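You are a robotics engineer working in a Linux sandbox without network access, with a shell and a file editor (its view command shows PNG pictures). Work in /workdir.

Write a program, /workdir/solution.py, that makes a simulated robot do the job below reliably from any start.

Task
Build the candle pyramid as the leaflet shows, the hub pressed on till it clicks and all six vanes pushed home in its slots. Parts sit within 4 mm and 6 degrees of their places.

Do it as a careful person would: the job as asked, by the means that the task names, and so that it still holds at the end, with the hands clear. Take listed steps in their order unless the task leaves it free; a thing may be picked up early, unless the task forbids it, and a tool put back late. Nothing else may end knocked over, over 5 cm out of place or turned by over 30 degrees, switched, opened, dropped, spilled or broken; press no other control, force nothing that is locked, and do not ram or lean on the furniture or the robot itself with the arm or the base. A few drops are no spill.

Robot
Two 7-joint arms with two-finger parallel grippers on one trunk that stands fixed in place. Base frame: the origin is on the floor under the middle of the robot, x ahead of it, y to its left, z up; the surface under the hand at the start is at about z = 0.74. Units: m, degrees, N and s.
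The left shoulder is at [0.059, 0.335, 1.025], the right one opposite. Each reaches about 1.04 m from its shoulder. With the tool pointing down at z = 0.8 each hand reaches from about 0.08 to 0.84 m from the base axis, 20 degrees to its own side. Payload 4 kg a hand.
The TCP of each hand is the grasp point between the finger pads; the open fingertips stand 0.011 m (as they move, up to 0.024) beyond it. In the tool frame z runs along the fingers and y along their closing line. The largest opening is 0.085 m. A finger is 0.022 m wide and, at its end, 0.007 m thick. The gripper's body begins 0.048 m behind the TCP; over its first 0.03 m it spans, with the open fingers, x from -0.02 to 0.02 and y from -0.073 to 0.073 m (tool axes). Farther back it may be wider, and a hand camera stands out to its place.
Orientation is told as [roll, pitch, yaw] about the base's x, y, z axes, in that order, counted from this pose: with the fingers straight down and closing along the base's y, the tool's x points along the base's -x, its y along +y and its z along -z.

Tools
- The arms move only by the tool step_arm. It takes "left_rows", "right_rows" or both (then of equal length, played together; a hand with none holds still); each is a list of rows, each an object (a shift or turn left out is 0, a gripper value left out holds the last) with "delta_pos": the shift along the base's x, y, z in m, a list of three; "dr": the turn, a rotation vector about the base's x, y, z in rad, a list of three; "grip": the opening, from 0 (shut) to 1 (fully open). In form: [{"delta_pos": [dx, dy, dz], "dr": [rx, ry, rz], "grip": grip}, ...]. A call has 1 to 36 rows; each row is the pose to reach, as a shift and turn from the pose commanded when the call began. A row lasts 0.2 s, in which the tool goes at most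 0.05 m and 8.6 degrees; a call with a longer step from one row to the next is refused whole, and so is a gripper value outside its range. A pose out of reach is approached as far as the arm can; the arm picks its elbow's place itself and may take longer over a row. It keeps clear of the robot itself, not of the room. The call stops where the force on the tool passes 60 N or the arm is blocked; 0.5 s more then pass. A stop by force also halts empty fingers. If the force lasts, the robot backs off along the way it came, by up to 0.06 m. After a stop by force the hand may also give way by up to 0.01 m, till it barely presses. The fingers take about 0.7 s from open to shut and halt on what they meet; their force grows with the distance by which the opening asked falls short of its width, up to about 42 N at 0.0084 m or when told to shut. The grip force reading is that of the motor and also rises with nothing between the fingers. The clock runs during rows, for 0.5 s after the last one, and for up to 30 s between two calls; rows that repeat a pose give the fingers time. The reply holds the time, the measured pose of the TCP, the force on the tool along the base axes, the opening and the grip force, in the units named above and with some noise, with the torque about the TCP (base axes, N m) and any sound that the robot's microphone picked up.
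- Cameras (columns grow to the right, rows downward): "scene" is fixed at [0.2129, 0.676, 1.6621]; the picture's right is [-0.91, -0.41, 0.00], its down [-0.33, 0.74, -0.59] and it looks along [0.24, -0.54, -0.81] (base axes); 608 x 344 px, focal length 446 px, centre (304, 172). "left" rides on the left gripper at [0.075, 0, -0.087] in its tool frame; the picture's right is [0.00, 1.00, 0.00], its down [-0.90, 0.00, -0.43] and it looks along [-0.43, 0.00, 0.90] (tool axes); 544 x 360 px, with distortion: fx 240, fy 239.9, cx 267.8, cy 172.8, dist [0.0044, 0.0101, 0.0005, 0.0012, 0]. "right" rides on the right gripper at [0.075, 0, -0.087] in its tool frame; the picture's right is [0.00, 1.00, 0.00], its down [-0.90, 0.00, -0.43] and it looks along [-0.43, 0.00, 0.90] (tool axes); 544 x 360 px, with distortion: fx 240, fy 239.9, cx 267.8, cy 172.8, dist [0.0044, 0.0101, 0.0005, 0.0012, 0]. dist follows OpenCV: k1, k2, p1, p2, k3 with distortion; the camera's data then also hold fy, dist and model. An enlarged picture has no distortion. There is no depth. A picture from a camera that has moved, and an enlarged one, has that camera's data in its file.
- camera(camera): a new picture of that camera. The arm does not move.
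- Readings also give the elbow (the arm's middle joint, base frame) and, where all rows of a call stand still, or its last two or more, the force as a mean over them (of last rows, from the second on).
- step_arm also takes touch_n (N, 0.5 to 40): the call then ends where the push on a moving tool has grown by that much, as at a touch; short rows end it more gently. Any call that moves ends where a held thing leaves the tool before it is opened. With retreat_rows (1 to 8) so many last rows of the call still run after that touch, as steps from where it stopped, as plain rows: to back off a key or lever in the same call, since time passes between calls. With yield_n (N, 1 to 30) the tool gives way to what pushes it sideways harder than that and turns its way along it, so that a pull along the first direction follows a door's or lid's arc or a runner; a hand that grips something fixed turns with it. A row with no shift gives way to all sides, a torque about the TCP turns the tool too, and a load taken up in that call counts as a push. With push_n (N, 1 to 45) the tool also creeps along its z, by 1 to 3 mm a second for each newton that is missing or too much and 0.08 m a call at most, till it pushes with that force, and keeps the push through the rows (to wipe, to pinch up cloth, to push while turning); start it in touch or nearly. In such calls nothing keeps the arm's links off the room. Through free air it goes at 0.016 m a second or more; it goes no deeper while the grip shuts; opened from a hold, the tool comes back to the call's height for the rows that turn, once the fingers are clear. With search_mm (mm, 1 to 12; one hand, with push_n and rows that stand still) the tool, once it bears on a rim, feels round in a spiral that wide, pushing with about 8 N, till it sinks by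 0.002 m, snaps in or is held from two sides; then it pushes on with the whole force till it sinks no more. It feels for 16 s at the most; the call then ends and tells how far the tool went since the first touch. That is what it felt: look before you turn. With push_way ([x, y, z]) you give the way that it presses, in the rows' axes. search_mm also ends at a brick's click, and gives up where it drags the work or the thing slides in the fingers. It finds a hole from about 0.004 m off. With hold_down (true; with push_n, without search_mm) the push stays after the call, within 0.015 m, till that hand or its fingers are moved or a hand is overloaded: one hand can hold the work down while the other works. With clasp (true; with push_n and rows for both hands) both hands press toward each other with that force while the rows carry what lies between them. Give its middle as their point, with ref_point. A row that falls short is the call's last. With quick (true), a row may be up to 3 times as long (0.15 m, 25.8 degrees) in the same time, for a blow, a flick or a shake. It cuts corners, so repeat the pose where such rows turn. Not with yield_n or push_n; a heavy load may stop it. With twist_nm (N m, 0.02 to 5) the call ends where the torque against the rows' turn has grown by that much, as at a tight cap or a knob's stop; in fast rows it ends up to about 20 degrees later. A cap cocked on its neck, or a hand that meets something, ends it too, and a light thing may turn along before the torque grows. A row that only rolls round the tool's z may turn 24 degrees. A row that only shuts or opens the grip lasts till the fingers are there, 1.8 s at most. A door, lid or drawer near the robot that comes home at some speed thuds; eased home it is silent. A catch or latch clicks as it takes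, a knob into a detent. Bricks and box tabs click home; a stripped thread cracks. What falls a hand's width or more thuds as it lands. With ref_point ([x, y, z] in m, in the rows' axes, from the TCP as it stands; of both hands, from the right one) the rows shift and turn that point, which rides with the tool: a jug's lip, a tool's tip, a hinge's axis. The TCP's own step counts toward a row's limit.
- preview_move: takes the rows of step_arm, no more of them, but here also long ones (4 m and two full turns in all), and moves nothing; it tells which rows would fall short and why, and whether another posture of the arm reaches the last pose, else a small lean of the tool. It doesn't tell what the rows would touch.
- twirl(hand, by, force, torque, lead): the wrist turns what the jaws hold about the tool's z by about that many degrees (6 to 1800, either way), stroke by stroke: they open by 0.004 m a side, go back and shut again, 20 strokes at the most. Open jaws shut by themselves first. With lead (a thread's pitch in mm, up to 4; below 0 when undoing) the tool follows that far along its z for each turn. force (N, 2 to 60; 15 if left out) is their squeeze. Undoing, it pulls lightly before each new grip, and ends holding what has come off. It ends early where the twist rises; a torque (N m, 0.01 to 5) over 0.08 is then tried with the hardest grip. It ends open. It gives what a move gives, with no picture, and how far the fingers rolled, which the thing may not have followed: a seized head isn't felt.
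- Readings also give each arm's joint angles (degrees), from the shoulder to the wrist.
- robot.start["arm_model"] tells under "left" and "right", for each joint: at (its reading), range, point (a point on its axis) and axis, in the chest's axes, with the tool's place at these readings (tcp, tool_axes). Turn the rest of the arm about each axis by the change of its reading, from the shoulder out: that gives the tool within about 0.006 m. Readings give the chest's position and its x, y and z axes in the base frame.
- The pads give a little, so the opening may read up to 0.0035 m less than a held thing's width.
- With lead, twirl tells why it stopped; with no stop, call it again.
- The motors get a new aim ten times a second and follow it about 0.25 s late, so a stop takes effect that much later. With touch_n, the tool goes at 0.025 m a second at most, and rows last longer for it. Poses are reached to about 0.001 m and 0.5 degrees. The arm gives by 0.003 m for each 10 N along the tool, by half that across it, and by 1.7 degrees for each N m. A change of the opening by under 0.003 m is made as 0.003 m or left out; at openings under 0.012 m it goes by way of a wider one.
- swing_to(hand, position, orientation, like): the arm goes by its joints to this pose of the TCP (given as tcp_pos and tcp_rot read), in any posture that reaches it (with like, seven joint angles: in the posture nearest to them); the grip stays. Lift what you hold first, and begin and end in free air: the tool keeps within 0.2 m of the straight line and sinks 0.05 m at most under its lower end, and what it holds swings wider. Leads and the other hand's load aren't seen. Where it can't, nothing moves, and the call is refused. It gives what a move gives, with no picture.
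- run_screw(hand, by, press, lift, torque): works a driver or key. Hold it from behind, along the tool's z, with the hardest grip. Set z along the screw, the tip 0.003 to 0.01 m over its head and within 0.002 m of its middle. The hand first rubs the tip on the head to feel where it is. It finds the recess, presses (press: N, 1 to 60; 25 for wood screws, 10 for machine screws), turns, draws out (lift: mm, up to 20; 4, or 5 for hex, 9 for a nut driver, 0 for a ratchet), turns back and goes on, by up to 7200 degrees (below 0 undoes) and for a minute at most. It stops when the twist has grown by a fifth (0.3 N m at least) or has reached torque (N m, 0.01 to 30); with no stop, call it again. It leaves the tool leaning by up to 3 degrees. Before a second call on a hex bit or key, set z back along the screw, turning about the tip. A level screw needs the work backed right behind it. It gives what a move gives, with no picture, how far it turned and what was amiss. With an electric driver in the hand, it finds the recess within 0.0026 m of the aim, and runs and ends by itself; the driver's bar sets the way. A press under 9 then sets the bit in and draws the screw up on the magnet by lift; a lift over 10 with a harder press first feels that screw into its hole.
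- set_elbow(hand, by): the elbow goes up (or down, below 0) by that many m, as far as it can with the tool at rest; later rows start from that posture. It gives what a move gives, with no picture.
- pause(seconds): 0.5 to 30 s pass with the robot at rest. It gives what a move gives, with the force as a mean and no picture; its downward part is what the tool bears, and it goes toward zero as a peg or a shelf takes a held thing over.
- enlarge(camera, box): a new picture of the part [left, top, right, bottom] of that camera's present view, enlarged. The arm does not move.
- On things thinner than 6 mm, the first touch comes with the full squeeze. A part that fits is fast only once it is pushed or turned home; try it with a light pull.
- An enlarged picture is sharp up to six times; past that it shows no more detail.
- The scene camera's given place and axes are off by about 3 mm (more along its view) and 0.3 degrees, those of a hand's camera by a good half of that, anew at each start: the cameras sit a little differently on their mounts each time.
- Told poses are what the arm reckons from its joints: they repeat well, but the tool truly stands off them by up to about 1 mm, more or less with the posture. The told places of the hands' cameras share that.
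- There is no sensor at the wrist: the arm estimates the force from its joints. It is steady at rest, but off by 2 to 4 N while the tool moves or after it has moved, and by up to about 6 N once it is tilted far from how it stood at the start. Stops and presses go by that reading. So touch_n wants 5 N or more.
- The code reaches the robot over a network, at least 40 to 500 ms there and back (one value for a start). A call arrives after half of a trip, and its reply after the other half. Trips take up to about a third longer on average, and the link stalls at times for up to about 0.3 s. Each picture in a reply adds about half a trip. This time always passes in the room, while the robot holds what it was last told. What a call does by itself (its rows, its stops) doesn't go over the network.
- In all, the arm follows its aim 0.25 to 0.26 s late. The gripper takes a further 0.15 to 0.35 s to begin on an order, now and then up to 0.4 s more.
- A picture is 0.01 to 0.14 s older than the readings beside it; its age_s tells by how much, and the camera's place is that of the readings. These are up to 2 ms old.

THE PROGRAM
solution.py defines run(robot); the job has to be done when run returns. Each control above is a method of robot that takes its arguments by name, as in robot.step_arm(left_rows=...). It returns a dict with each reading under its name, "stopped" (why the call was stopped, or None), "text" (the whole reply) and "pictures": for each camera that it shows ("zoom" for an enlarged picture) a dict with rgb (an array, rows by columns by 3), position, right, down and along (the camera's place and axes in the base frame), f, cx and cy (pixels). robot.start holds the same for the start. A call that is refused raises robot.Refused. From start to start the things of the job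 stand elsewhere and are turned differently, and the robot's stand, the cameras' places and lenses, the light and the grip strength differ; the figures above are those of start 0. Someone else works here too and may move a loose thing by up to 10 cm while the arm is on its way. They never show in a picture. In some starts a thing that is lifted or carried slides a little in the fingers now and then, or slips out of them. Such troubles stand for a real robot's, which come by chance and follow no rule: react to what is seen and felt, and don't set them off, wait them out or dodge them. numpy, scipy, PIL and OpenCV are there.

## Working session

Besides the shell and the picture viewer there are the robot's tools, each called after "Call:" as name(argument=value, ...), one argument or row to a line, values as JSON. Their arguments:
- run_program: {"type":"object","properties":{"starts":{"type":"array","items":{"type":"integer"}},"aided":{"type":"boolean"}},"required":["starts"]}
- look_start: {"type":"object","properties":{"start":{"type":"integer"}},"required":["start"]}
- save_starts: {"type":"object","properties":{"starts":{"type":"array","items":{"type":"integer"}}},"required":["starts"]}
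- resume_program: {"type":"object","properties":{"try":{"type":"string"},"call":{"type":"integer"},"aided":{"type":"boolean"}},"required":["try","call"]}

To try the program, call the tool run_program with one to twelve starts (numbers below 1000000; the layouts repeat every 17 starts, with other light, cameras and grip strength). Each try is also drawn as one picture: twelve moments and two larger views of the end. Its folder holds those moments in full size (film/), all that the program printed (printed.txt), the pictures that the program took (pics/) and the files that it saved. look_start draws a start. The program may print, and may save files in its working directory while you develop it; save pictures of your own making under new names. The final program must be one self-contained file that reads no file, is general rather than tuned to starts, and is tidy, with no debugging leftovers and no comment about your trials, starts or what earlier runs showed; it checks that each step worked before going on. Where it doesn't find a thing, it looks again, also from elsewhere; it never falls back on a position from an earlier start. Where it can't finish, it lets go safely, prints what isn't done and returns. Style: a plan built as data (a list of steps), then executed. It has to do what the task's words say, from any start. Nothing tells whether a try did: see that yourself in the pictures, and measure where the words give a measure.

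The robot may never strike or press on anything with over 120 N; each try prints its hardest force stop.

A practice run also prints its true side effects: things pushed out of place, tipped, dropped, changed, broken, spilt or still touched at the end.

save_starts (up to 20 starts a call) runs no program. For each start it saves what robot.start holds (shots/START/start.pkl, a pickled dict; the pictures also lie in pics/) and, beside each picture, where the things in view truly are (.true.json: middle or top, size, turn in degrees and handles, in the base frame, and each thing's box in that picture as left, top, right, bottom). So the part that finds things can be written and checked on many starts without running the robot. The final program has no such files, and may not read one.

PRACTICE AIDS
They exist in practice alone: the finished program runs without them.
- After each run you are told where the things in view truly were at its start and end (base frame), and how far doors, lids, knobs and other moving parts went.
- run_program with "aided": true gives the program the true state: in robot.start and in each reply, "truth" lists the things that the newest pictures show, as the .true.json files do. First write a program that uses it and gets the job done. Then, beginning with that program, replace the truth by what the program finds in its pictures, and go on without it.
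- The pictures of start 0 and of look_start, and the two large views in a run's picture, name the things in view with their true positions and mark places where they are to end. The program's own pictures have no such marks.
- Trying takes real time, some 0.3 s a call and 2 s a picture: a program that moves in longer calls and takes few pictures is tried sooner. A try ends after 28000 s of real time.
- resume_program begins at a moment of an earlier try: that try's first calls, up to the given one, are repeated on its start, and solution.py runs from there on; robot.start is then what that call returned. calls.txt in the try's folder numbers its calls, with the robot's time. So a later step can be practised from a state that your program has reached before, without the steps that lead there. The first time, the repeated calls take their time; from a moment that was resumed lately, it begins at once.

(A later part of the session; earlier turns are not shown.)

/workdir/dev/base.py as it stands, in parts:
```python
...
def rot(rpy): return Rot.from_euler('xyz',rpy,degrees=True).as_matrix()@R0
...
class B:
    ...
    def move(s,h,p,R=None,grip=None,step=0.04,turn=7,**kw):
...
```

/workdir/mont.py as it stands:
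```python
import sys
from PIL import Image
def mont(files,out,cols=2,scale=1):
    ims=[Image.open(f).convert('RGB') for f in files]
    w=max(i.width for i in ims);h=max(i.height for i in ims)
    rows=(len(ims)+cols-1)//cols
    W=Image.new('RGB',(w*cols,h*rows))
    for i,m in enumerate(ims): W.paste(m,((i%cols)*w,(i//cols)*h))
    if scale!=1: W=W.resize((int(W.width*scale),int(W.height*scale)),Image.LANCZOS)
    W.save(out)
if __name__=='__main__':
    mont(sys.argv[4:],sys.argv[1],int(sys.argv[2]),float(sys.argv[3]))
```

```bash
cd /workdir; cut -c1-230 runs/004_start0/printed.txt | head -90;  P=runs/004_start0/pics; ls $P/*.png | xargs -n1 basename | tr '\n' ' '; python3 mont.py pics/m.png 3 1 $(ls $P/*zoom.png)
```

```text
move right [ 0.45 -0.2   1.07] [ 0.  -0.1  0. ] err [ 0.4 -0.3  0.3] 0.0 None [-1.4, -0.6, 0.7] [-14.2, 19.3, -45.6, 84.8, 13.8, 81.6, 148.2]
move left [0.45  0.219 1.13 ] [ 0.  0. 90.] err [ 0.  -0.8  0.8] 0.32 None [0.4, 1.1, 0.6] [0.2, 13.8, -21.2, 76.1, 5.0, 91.0, 69.0]
move left [0.45  0.219 0.905] [ 0.  0. 90.] err [ 0.3  0.5 -0.8] 0.46 None [1.4, -0.4, -0.3] [1.5, 24.4, -19.4, 105.8, 10.2, 51.7, 64.8]
grip 0.0167 41.5
move left [0.45  0.219 0.935] [ 0.  0. 90.] err [ 0.2 -0.3  0.3] 0.22 None [-0.8, -0.6, 0.6] [0.6, 21.6, -20.2, 103.3, 8.6, 56.6, 65.9]
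move left [0.45  0.219 1.13 ] [ 0.  0. 90.] err [-0.2  0.9  0.5] 0.2 None [-0.1, -1.0, -1.1] [-0.4, 13.7, -21.4, 76.3, 4.8, 90.9, 69.6]
move left [0.47 0.08 1.13] [ 0.  0. 90.] err [-0.1 -1.1 -0.9] 0.45 None [0.7, 0.7, 1.2] [18.4, 25.3, -23.8, 60.7, 10.4, 95.8, 50.9]
move right [ 0.47   -0.0292  1.1002] [  0.  -64.5  90. ] err [-3.1 -4.8 -1. ] 3.76 None [1.5, -0.4, 0.4] [3.0, 103.4, -175.3, 105.4, 95.0, 112.9, 175.4]
move right [ 0.47   -0.0292  1.0352] [  0.  -64.5  90. ] err [-3.9 -5.3 59.2] 3.81 None [1.6, -2.5, 1.0] [2.8, 104.1, -175.1, 106.0, 94.9, 112.7, 175.5]
move right [ 0.47   -0.0292  1.0902] [  0.  -64.5  90. ] err [-4.5 -4.1  4.4] 3.78 None [1.5, -2.4, 1.3] [2.9, 104.1, -175.0, 106.1, 95.0, 112.6, 175.4]
move right [ 0.47   -0.0292  1.1602] [  0.  -64.5  90. ] err [ -5.5  -2.8 -43.1] 2.91 None [0.7, -0.9, 1.7] [2.6, 101.3, -174.8, 104.0, 94.0, 111.7, 175.2]
move left [0.45  0.219 1.13 ] [ 0.  0. 90.] err [ 0.1 -0.1  0.3] 0.3 None [0.5, -0.8, 1.3] [-0.1, 14.0, -21.7, 75.9, 5.3, 91.3, 69.0]
move left [0.45  0.219 0.94 ] [ 0.  0. 90.] err [ 0.4 -0.6 -0. ] 0.1 None [-1.0, 0.5, 1.9] [0.6, 21.3, -20.5, 102.8, 8.8, 57.4, 65.5]
move left [0.45  0.219 0.905] [ 0.  0. 90.] err [ 0.3  0.2 -0.3] 0.14 None [-1.5, 0.8, 1.1] [1.2, 24.3, -19.7, 106.0, 10.3, 51.5, 64.1]
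grip 0.0428 0.1
move left [0.45  0.219 1.13 ] [ 0.  0. 90.] err [-0.7  0.4  0.9] 0.32 None [1.5, -0.1, 0.2] [-0.7, 13.6, -21.8, 76.3, 4.7, 90.8, 69.5]
move left [0.365 0.217 1.13 ] [ 0.  0. 90.] err [ 0.3  0.  -0.7] 0.2 None [-0.3, -0.1, -0.6] [-1.4, 2.4, -22.7, 89.0, 1.1, 88.9, 68.7]
move left [0.365 0.217 0.805] [ 0.  0. 90.] err [ 0.  -0.3 -0.4] 0.33 None [1.1, -1.1, -0.2] [8.2, 28.6, -15.8, 127.0, 17.0, 26.6, 52.6]
grip 0.0139 42.1
move left [0.365 0.217 0.835] [ 0.  0. 90.] err [-0.4 -0.3 -0.2] 0.36 None [-1.3, -0.2, -0.8] [6.2, 24.1, -18.5, 125.6, 14.8, 32.2, 54.3]
move left [0.365 0.217 1.13 ] [ 0.  0. 90.] err [ 0.4 -0.1  0.4] 0.14 None [-1.1, -0.4, -0.2] [-2.0, 2.3, -23.0, 88.9, 0.8, 89.0, 68.9]
move left [0.47 0.08 1.13] [ 0.  0. 90.] err [-0.4 -0.6 -0.6] 0.0 None [-0.7, 1.2, 0.5] [16.7, 25.6, -26.6, 60.8, 11.2, 95.9, 50.2]
move right [ 0.47   -0.0292  1.1402] [  0.  -64.5  90. ] err [ -5.4  -1.7 -19.3] 2.85 None [1.8, -3.9, -0.2] [2.6, 100.8, -174.5, 103.7, 93.9, 111.5, 174.9]
move left [0.365 0.217 1.13 ] [ 0.  0. 90.] err [0.2 0.2 0.3] 0.14 None [-0.2, 0.5, 1.3] [-2.6, 2.3, -23.6, 88.9, 0.9, 88.9, 68.9]
move left [0.365 0.217 0.84 ] [ 0.  0. 90.] err [ 1.  -0.4  0.4] 0.37 None [-1.5, 0.4, -1.2] [5.4, 23.7, -19.3, 124.7, 14.2, 33.9, 55.1]
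move left [0.365 0.217 0.805] [ 0.  0. 90.] err [-0.4  0.1  0.1] 0.1 None [-0.2, 0.5, 2.8] [7.6, 28.4, -16.3, 127.5, 17.4, 26.1, 52.3]
grip 0.0425 0.0
move left [0.365 0.217 1.13 ] [ 0.  0. 90.] err [-0.3 -0.1 -0.3] 0.14 None [1.1, 2.1, 0.8] [-3.1, 2.2, -24.1, 89.1, 0.8, 88.7, 69.0]
move left [0.647 0.342 1.13 ] [0. 0. 0.] err [ 0.1 -0.6  0.1] 0.14 None [-2.0, 0.2, -1.0] [-6.9, 46.3, -28.5, 23.4, 22.0, 112.5, 175.2]
move left [0.647 0.342 0.792] [0. 0. 0.] err [ 0.3  0.2 -0.7] 0.2 None [-1.6, 0.4, 1.0] [-14.5, 55.4, -26.8, 72.8, 26.1, 57.7, 164.0]
grip 0.0313 42.0
move left [0.647 0.342 0.822] [0. 0. 0.] err [-0.3  0.1 -0.2] 0.22 None [-3.0, 1.1, 2.1] [-14.9, 53.0, -27.8, 71.7, 25.2, 61.1, 164.3]
move left [0.647 0.342 1.13 ] [0. 0. 0.] err [0.2 0.3 1.1] 0.3 None [-1.1, 1.1, 2.5] [-7.3, 46.2, -29.8, 23.6, 22.8, 112.3, 175.1]
move left [0.47 0.08 1.13] [ 0.  0. 90.] err [-0.2  0.1 -0.5] 0.14 None [-0.5, 1.4, -1.1] [20.8, 24.6, -18.4, 61.1, 7.5, 95.4, 53.1]
move right [ 0.47   -0.0292  1.1352] [  0.  -64.5  90. ] err [ -5.9  -2.1 -12. ] 2.4 None [1.7, -1.9, -0.7] [2.7, 100.8, -175.0, 103.5, 93.8, 111.4, 175.4]
move left [0.647 0.342 1.13 ] [0. 0. 0.] err [ 0.8 -0.8 -1. ] 0.41 None [0.5, 0.8, 0.3] [-6.7, 47.1, -29.6, 22.1, 23.1, 113.4, 175.0]
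move left [0.647 0.342 0.827] [0. 0. 0.] err [0.1 0.5 0.9] 0.22 None [0.2, 0.0, 1.5] [-15.4, 52.7, -28.8, 71.5, 25.7, 61.9, 164.1]
move left [0.647 0.342 0.792] [0. 0. 0.] err [-1.   0.3 -0.1] 0.32 None [-1.7, -0.4, 1.3] [-15.1, 55.4, -28.0, 73.1, 27.1, 57.8, 163.5]
grip 0.0592 0.0
move left [0.647 0.342 1.13 ] [0. 0. 0.] err [ 0.2 -0.3  0.5] 0.37 None [-0.6, 0.8, 0.1] [-7.3, 46.3, -30.6, 23.8, 23.6, 112.3, 174.3]
move left [0.536 0.46  1.13 ] [ 0.  0. 90.] err [ 0.3 -0.2  0.3] 0.45 None [-0.3, -1.1, 0.2] [-24.6, 26.3, -16.9, 58.0, 7.2, 96.3, 100.2]
move left [0.536 0.46  0.925] [ 0.  0. 90.] err [-0.3  0.4 -1.7] 0.41 None [-0.9, 2.6, 1.4] [-25.3, 32.6, -15.9, 86.9, 9.9, 62.1, 97.2]
grip 0.0059 40.1
move left [0.536 0.46  0.955] [ 0.  0. 90.] err [0.2 1.1 0.3] 0.37 None [0.3, -0.3, 0.8] [-26.0, 30.7, -16.5, 83.8, 8.8, 67.0, 98.3]
move left [0.536 0.46  1.13 ] [ 0.  0. 90.] err [-0.4 -0.9 -0.2] 0.41 None [-0.4, -0.2, -1.1] [-24.2, 26.6, -16.9, 57.7, 7.8, 96.8, 99.5]
move left [0.47 0.08 1.13] [ 0.  0. 90.] err [ 0.1 -0.1 -0.2] 0.3 None [-0.4, 0.4, 0.2] [17.5, 25.2, -24.6, 61.1, 10.2, 95.5, 51.1]
move right [ 0.47   -0.0292  1.0802] [  0.  -64.5  90. ] err [-6.3 -1.7 39.7] 2.34 None [1.5, -2.6, 1.6] [2.5, 101.3, -174.7, 104.0, 93.7, 111.1, 175.4]
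move right [ 0.47   -0.0292  1.0002] [  0.  -64.5  90. ] err [ -7.2  -1.6 109.4] 2.37 None [1.1, -2.9, 1.9] [3.1, 102.8, -175.4, 105.2, 94.3, 111.8, 175.6]
move right [ 0.47   -0.0292  1.1602] [  0.  -64.5  90. ] err [ -6.5  -0.7 -33.2] 2.37 None [1.0, -3.0, 0.3] [2.8, 100.3, -174.9, 103.2, 93.7, 111.4, 175.1]
move left [0.536 0.46  1.13 ] [ 0.  0. 90.] err [ 0.2 -0.9  0.3] 0.14 None [0.0, 2.4, -0.4] [-24.0, 26.4, -16.4, 57.8, 7.4, 96.6, 100.2]
move left [0.536 0.46  0.96 ] [ 0.  0. 90.] err [ 0.  -0.1 -0.5] 0.22 None [0.3, 1.1, -1.0] [-25.3, 30.2, -15.9, 83.7, 8.7, 67.2, 98.2]
move left [0.536 0.46  0.925] [ 0.  0. 90.] err [-0.5  1.2  0.8] 0.33 None [1.3, 0.2, 0.2] [-25.3, 32.1, -15.5, 87.2, 9.3, 61.9, 97.4]
grip 0.0428 0.1
move left [0.536 0.46  1.13 ] [ 0.  0. 90.] err [ 0.7 -0.1 -1.4] 0.3 None [-1.1, 0.8, 1.3] [-24.1, 26.8, -16.5, 57.4, 7.3, 96.9, 100.3]
move left [0.45 0.2  1.1 ] [0. 0. 0.] err [-0.7  0.   0.6] 0.33 None [-0.8, 1.0, 0.2] [-10.7, 17.5, -41.1, 80.1, 11.8, 86.7, 150.2]
move right [ 0.45 -0.2   1.1 ] [0. 0. 0.] err [-0.1  0.1  0.8] 0.2 None [-1.2, 0.9, 0.2] [-26.9, 43.8, -98.6, 79.5, 44.9, 103.4, 118.1]
move right [ 0.402 -0.19   1.1  ] [  0.   0. -91.] err [ 0.  -0.8 -0.6] 0.33 None [0.2, -0.5, 1.3] [-31.8, 22.7, -78.4, 86.9, 22.5, 88.3, 42.9]
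move right [ 0.402 -0.19   0.783] [  0.   0. -91.] err [-0.2  0.7 -0.5] 0.46 None [-0.5, 1.5, 0.2] [-11.6, 45.6, -49.6, 119.1, 53.9, 41.9, 15.5]
grip 0.0164 41.8
move right [ 0.402 -0.19   0.813] [  0.   0. -91.] err [-0.2  0.2  0.2] 0.28 None [0.8, 0.3, -5.5] [-14.1, 42.4, -53.6, 117.9, 49.1, 45.7, 19.3]
move right [ 0.402 -0.19   1.1  ] [  0.   0. -91.] err [ 0.  -0.8 -0.9] 0.22 None [-0.9, 0.4, 0.8] [-31.9, 22.9, -78.4, 86.9, 22.5, 88.3, 43.0]
move right [ 0.47 -0.08  1.1 ] [0. 0. 0.] err [-0.5  1.4  1.3] 0.25 None [-0.2, 0.4, 0.5] [-3.3, 45.6, -87.3, 65.2, 47.5, 105.1, 113.0]
move left [0.47   0.0292 1.1202] [  0.  -64.5 -90. ] err [-5.4  9.4 15.6] 3.95 stopped in row 16 (left hand): the arm was blocked (upper arm on something outside); the commanded pose is now the measured one [-0.1, -0.3, 1.2] [-7.9
move right [ 0.402 -0.19   1.1  ] [  0.   0. -91.] err [-0.4  0.2 -0.2] 0.3 None [-0.5, 2.2, 0.6] [-31.4, 22.5, -77.7, 86.7, 22.1, 88.3, 42.9]
move right [ 0.402 -0.19   0.818] [  0.   0. -91.] err [ 1.4 -0.1  0.4] 0.32 None [0.1, -0.5, 1.2] [-14.3, 41.6, -53.6, 117.6, 48.1, 45.9, 20.4]
move right [ 0.402 -0.19   0.783] [  0.   0. -91.] err [ 1.2 -0.5 24.6] 0.3 stopped in row 4 (right hand): the force on the tool changed by as much as was asked; the commanded pose now lies on the row's line, as far along as the t
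grip 0.026 0.0
move right [ 0.402 -0.19   1.1  ] [  0.   0. -91.] err [-0.1 -0.1  0. ] 0.17 None [1.6, -0.4, 1.9] [-31.4, 22.0, -76.7, 86.7, 21.3, 88.0, 43.8]
move right [ 0.545 -0.246  1.1  ] [  0.   0. -91.] err [ 0.6  0.2 -0.5] 0.33 None [-1.2, 0.0, 1.5] [-20.6, 38.0, -66.5, 62.5, 34.5, 98.5, 54.2]
move right [ 0.545 -0.246  0.775] [  0.   0. -91.] err [-0.8 -0.3 10.6] 0.71 None [-5.6, -2.3, 24.3] [-20.3, 56.9, -53.5, 94.2, 52.3, 58.1, 37.9]
grip 0.0161 41.3
move right [ 0.545 -0.246  0.805] [  0.   0. -91.] err [ -2.   -2.2 -13.6] 0.3 None [0.1, 0.4, 0.2] [-21.0, 55.8, -53.8, 95.2, 52.1, 57.3, 37.8]
move right [ 0.545 -0.246  1.1  ] [  0.   0. -91.] err [-0.8  0.2  1.7] 0.2 None [-0.6, -0.1, -0.7] [-20.5, 37.6, -66.3, 62.8, 34.5, 98.5, 54.2]
move right [ 0.47 -0.08  1.1 ] [0. 0. 0.] err [ 0.6 -0.2 -1.2] 0.25 None [0.1, 1.3, -0.1] [-3.3, 44.4, -84.6, 65.6, 45.9, 103.8, 114.4]
move left [0.47   0.0292 1.1252] [  0.  -64.5 -90. ] err [-2.5 14.  20.5] 4.07 stopped in row 1 (left hand): the arm was blocked (upper arm on something outside); the commanded pose is now the measured one [-0.9, 0.0, 1.7] [0.9, 9
move right [ 0.545 -0.246  1.1  ] [  0.   0. -91.] err [-0.3  0.8  0. ] 0.17 None [-1.1, 0.0, 0.0] [-20.6, 37.6, -66.1, 62.8, 34.2, 98.1, 54.2]
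move right [ 0.545 -0.246  0.81 ] [  0.   0. -91.] err [0.8 0.2 0.1] 0.1 None [-1.0, 0.7, 0.2] [-20.8, 54.2, -54.5, 93.8, 50.0, 59.4, 39.2]
move right [ 0.545 -0.246  0.775] [  0.   0. -91.] err [-0.2 -0.2 13.9] 0.14 stopped in row 8 (right hand): the force on the tool changed by as much as was asked; the commanded pose now lies on the row's line, as far along as the 
grip 0.0428 0.0
move right [ 0.545 -0.246  1.1  ] [  0.   0. -91.] err [ 0.7 -0.2 -1. ] 0.5 None [-0.9, 0.9, 1.2] [-20.4, 37.0, -64.9, 63.4, 33.8, 97.3, 54.7]
000_left.png 000_right.png 000_scene.png 010_left.png 013_right.png 014_zoom.png 016_right.png 017_zoom.png 019_right.png 020_zoom.png 022_right.png 023_zoom.png 039_left.png 041_right.png 042_zoom.png 059_left.png 061_right.png 062_zoom.png 078_left.png 080_right.png 081_zoom.png 084_right.png 085_zoom.png 087_right.png 088_zoom.png 107_right.png 109_left.png 110_zoom.png 125_right.png 127_left.png 128_zoom.png 
```

View /workdir/pics/m.png

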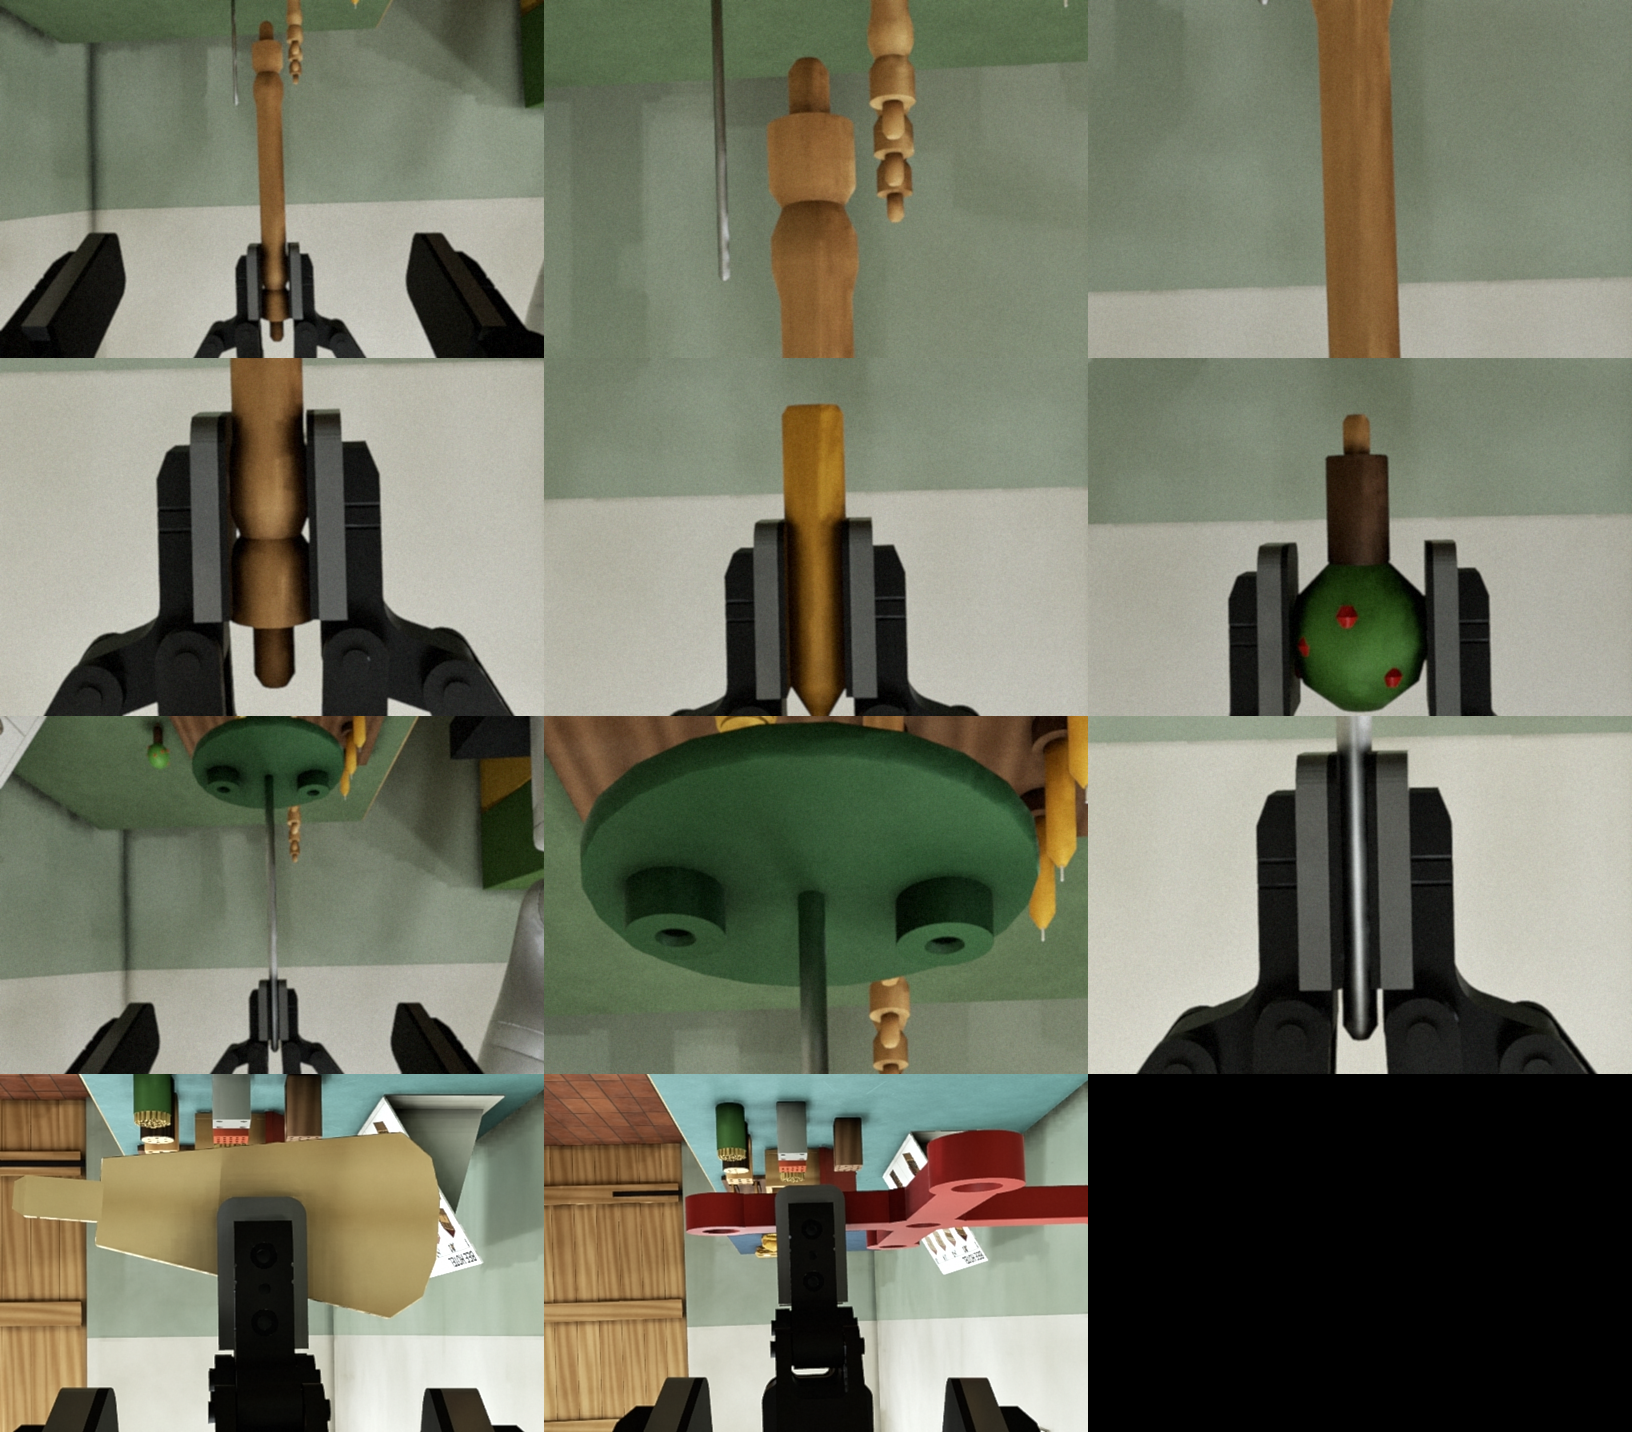

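View /workdir/runs/004_start0/film.png

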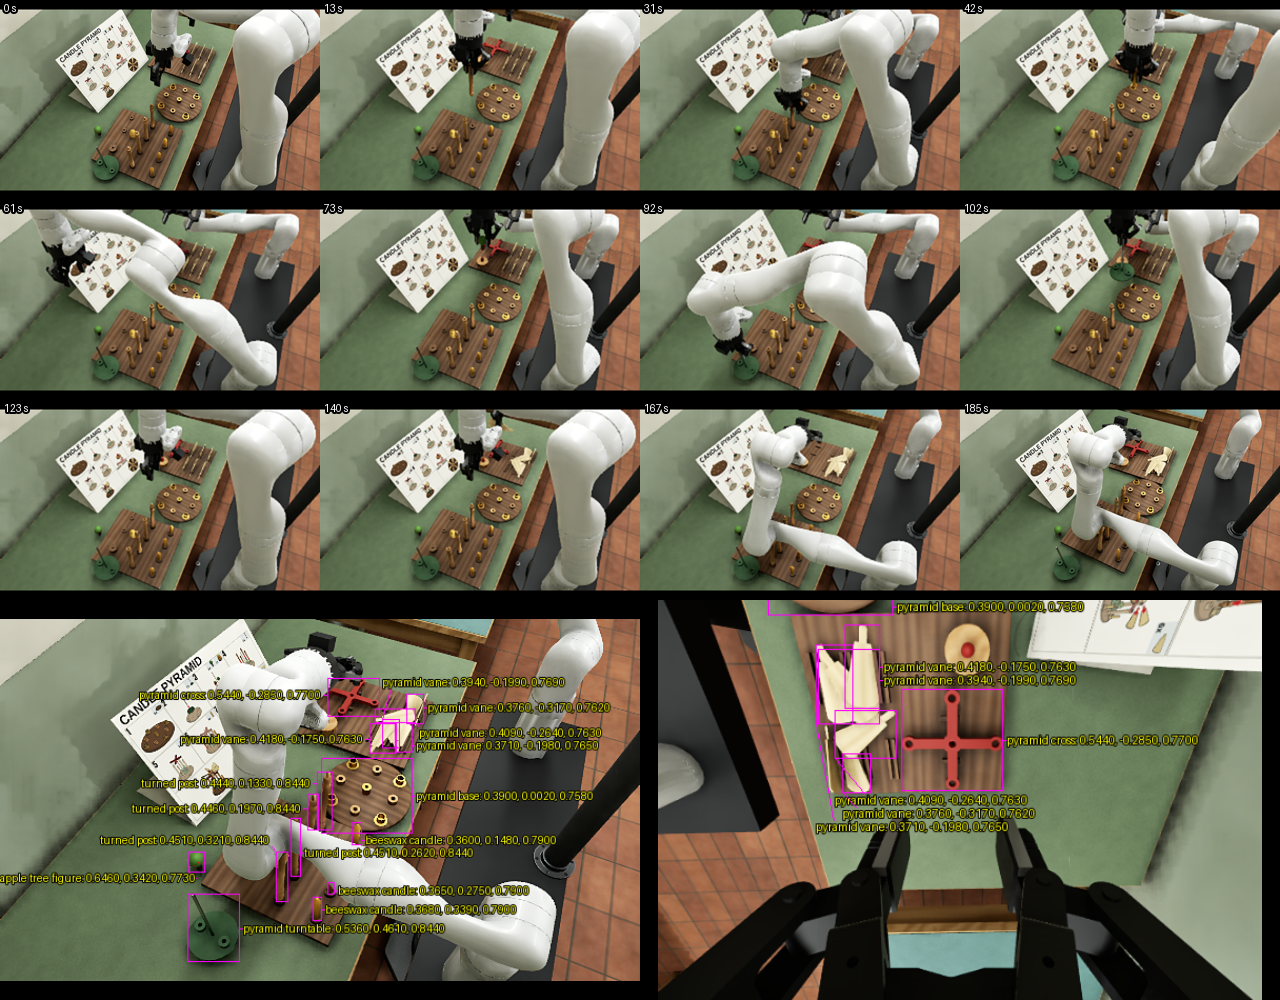

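```bash
cd /workdir
cat dev/base.py > solution.py; cat >> solution.py <<'EOF'
import time
def run(robot):
    b=B(robot); t0=time.time()
    def T(n): print(n,round(time.time()-t0,1),b.last['time'],time.strftime('%H:%M:%S'))
    import builtins
    for h,sg in (('left',1),('right',-1)):
        b.move(h,[0.42,sg*0.3,1.15],rot([0,0,0]))
    T('moved')
    for h,sg in (('left',1),('right',-1)):
        for p,r in (([0.40,0.30,1.15],[0,12,0]),([0.52,0.30,1.12],[0,0,0]),([0.42,0.06,1.12],[0,10,0])):
            b.move(h,[p[0],p[1]*sg,p[2]],rot(r)); T('m')
            robot.camera(camera=h); T('c')
        b.move(h,[0.42,sg*0.3,1.15],rot([0,0,0]))
    T('end')
EOF
```

```text
(no output)
```

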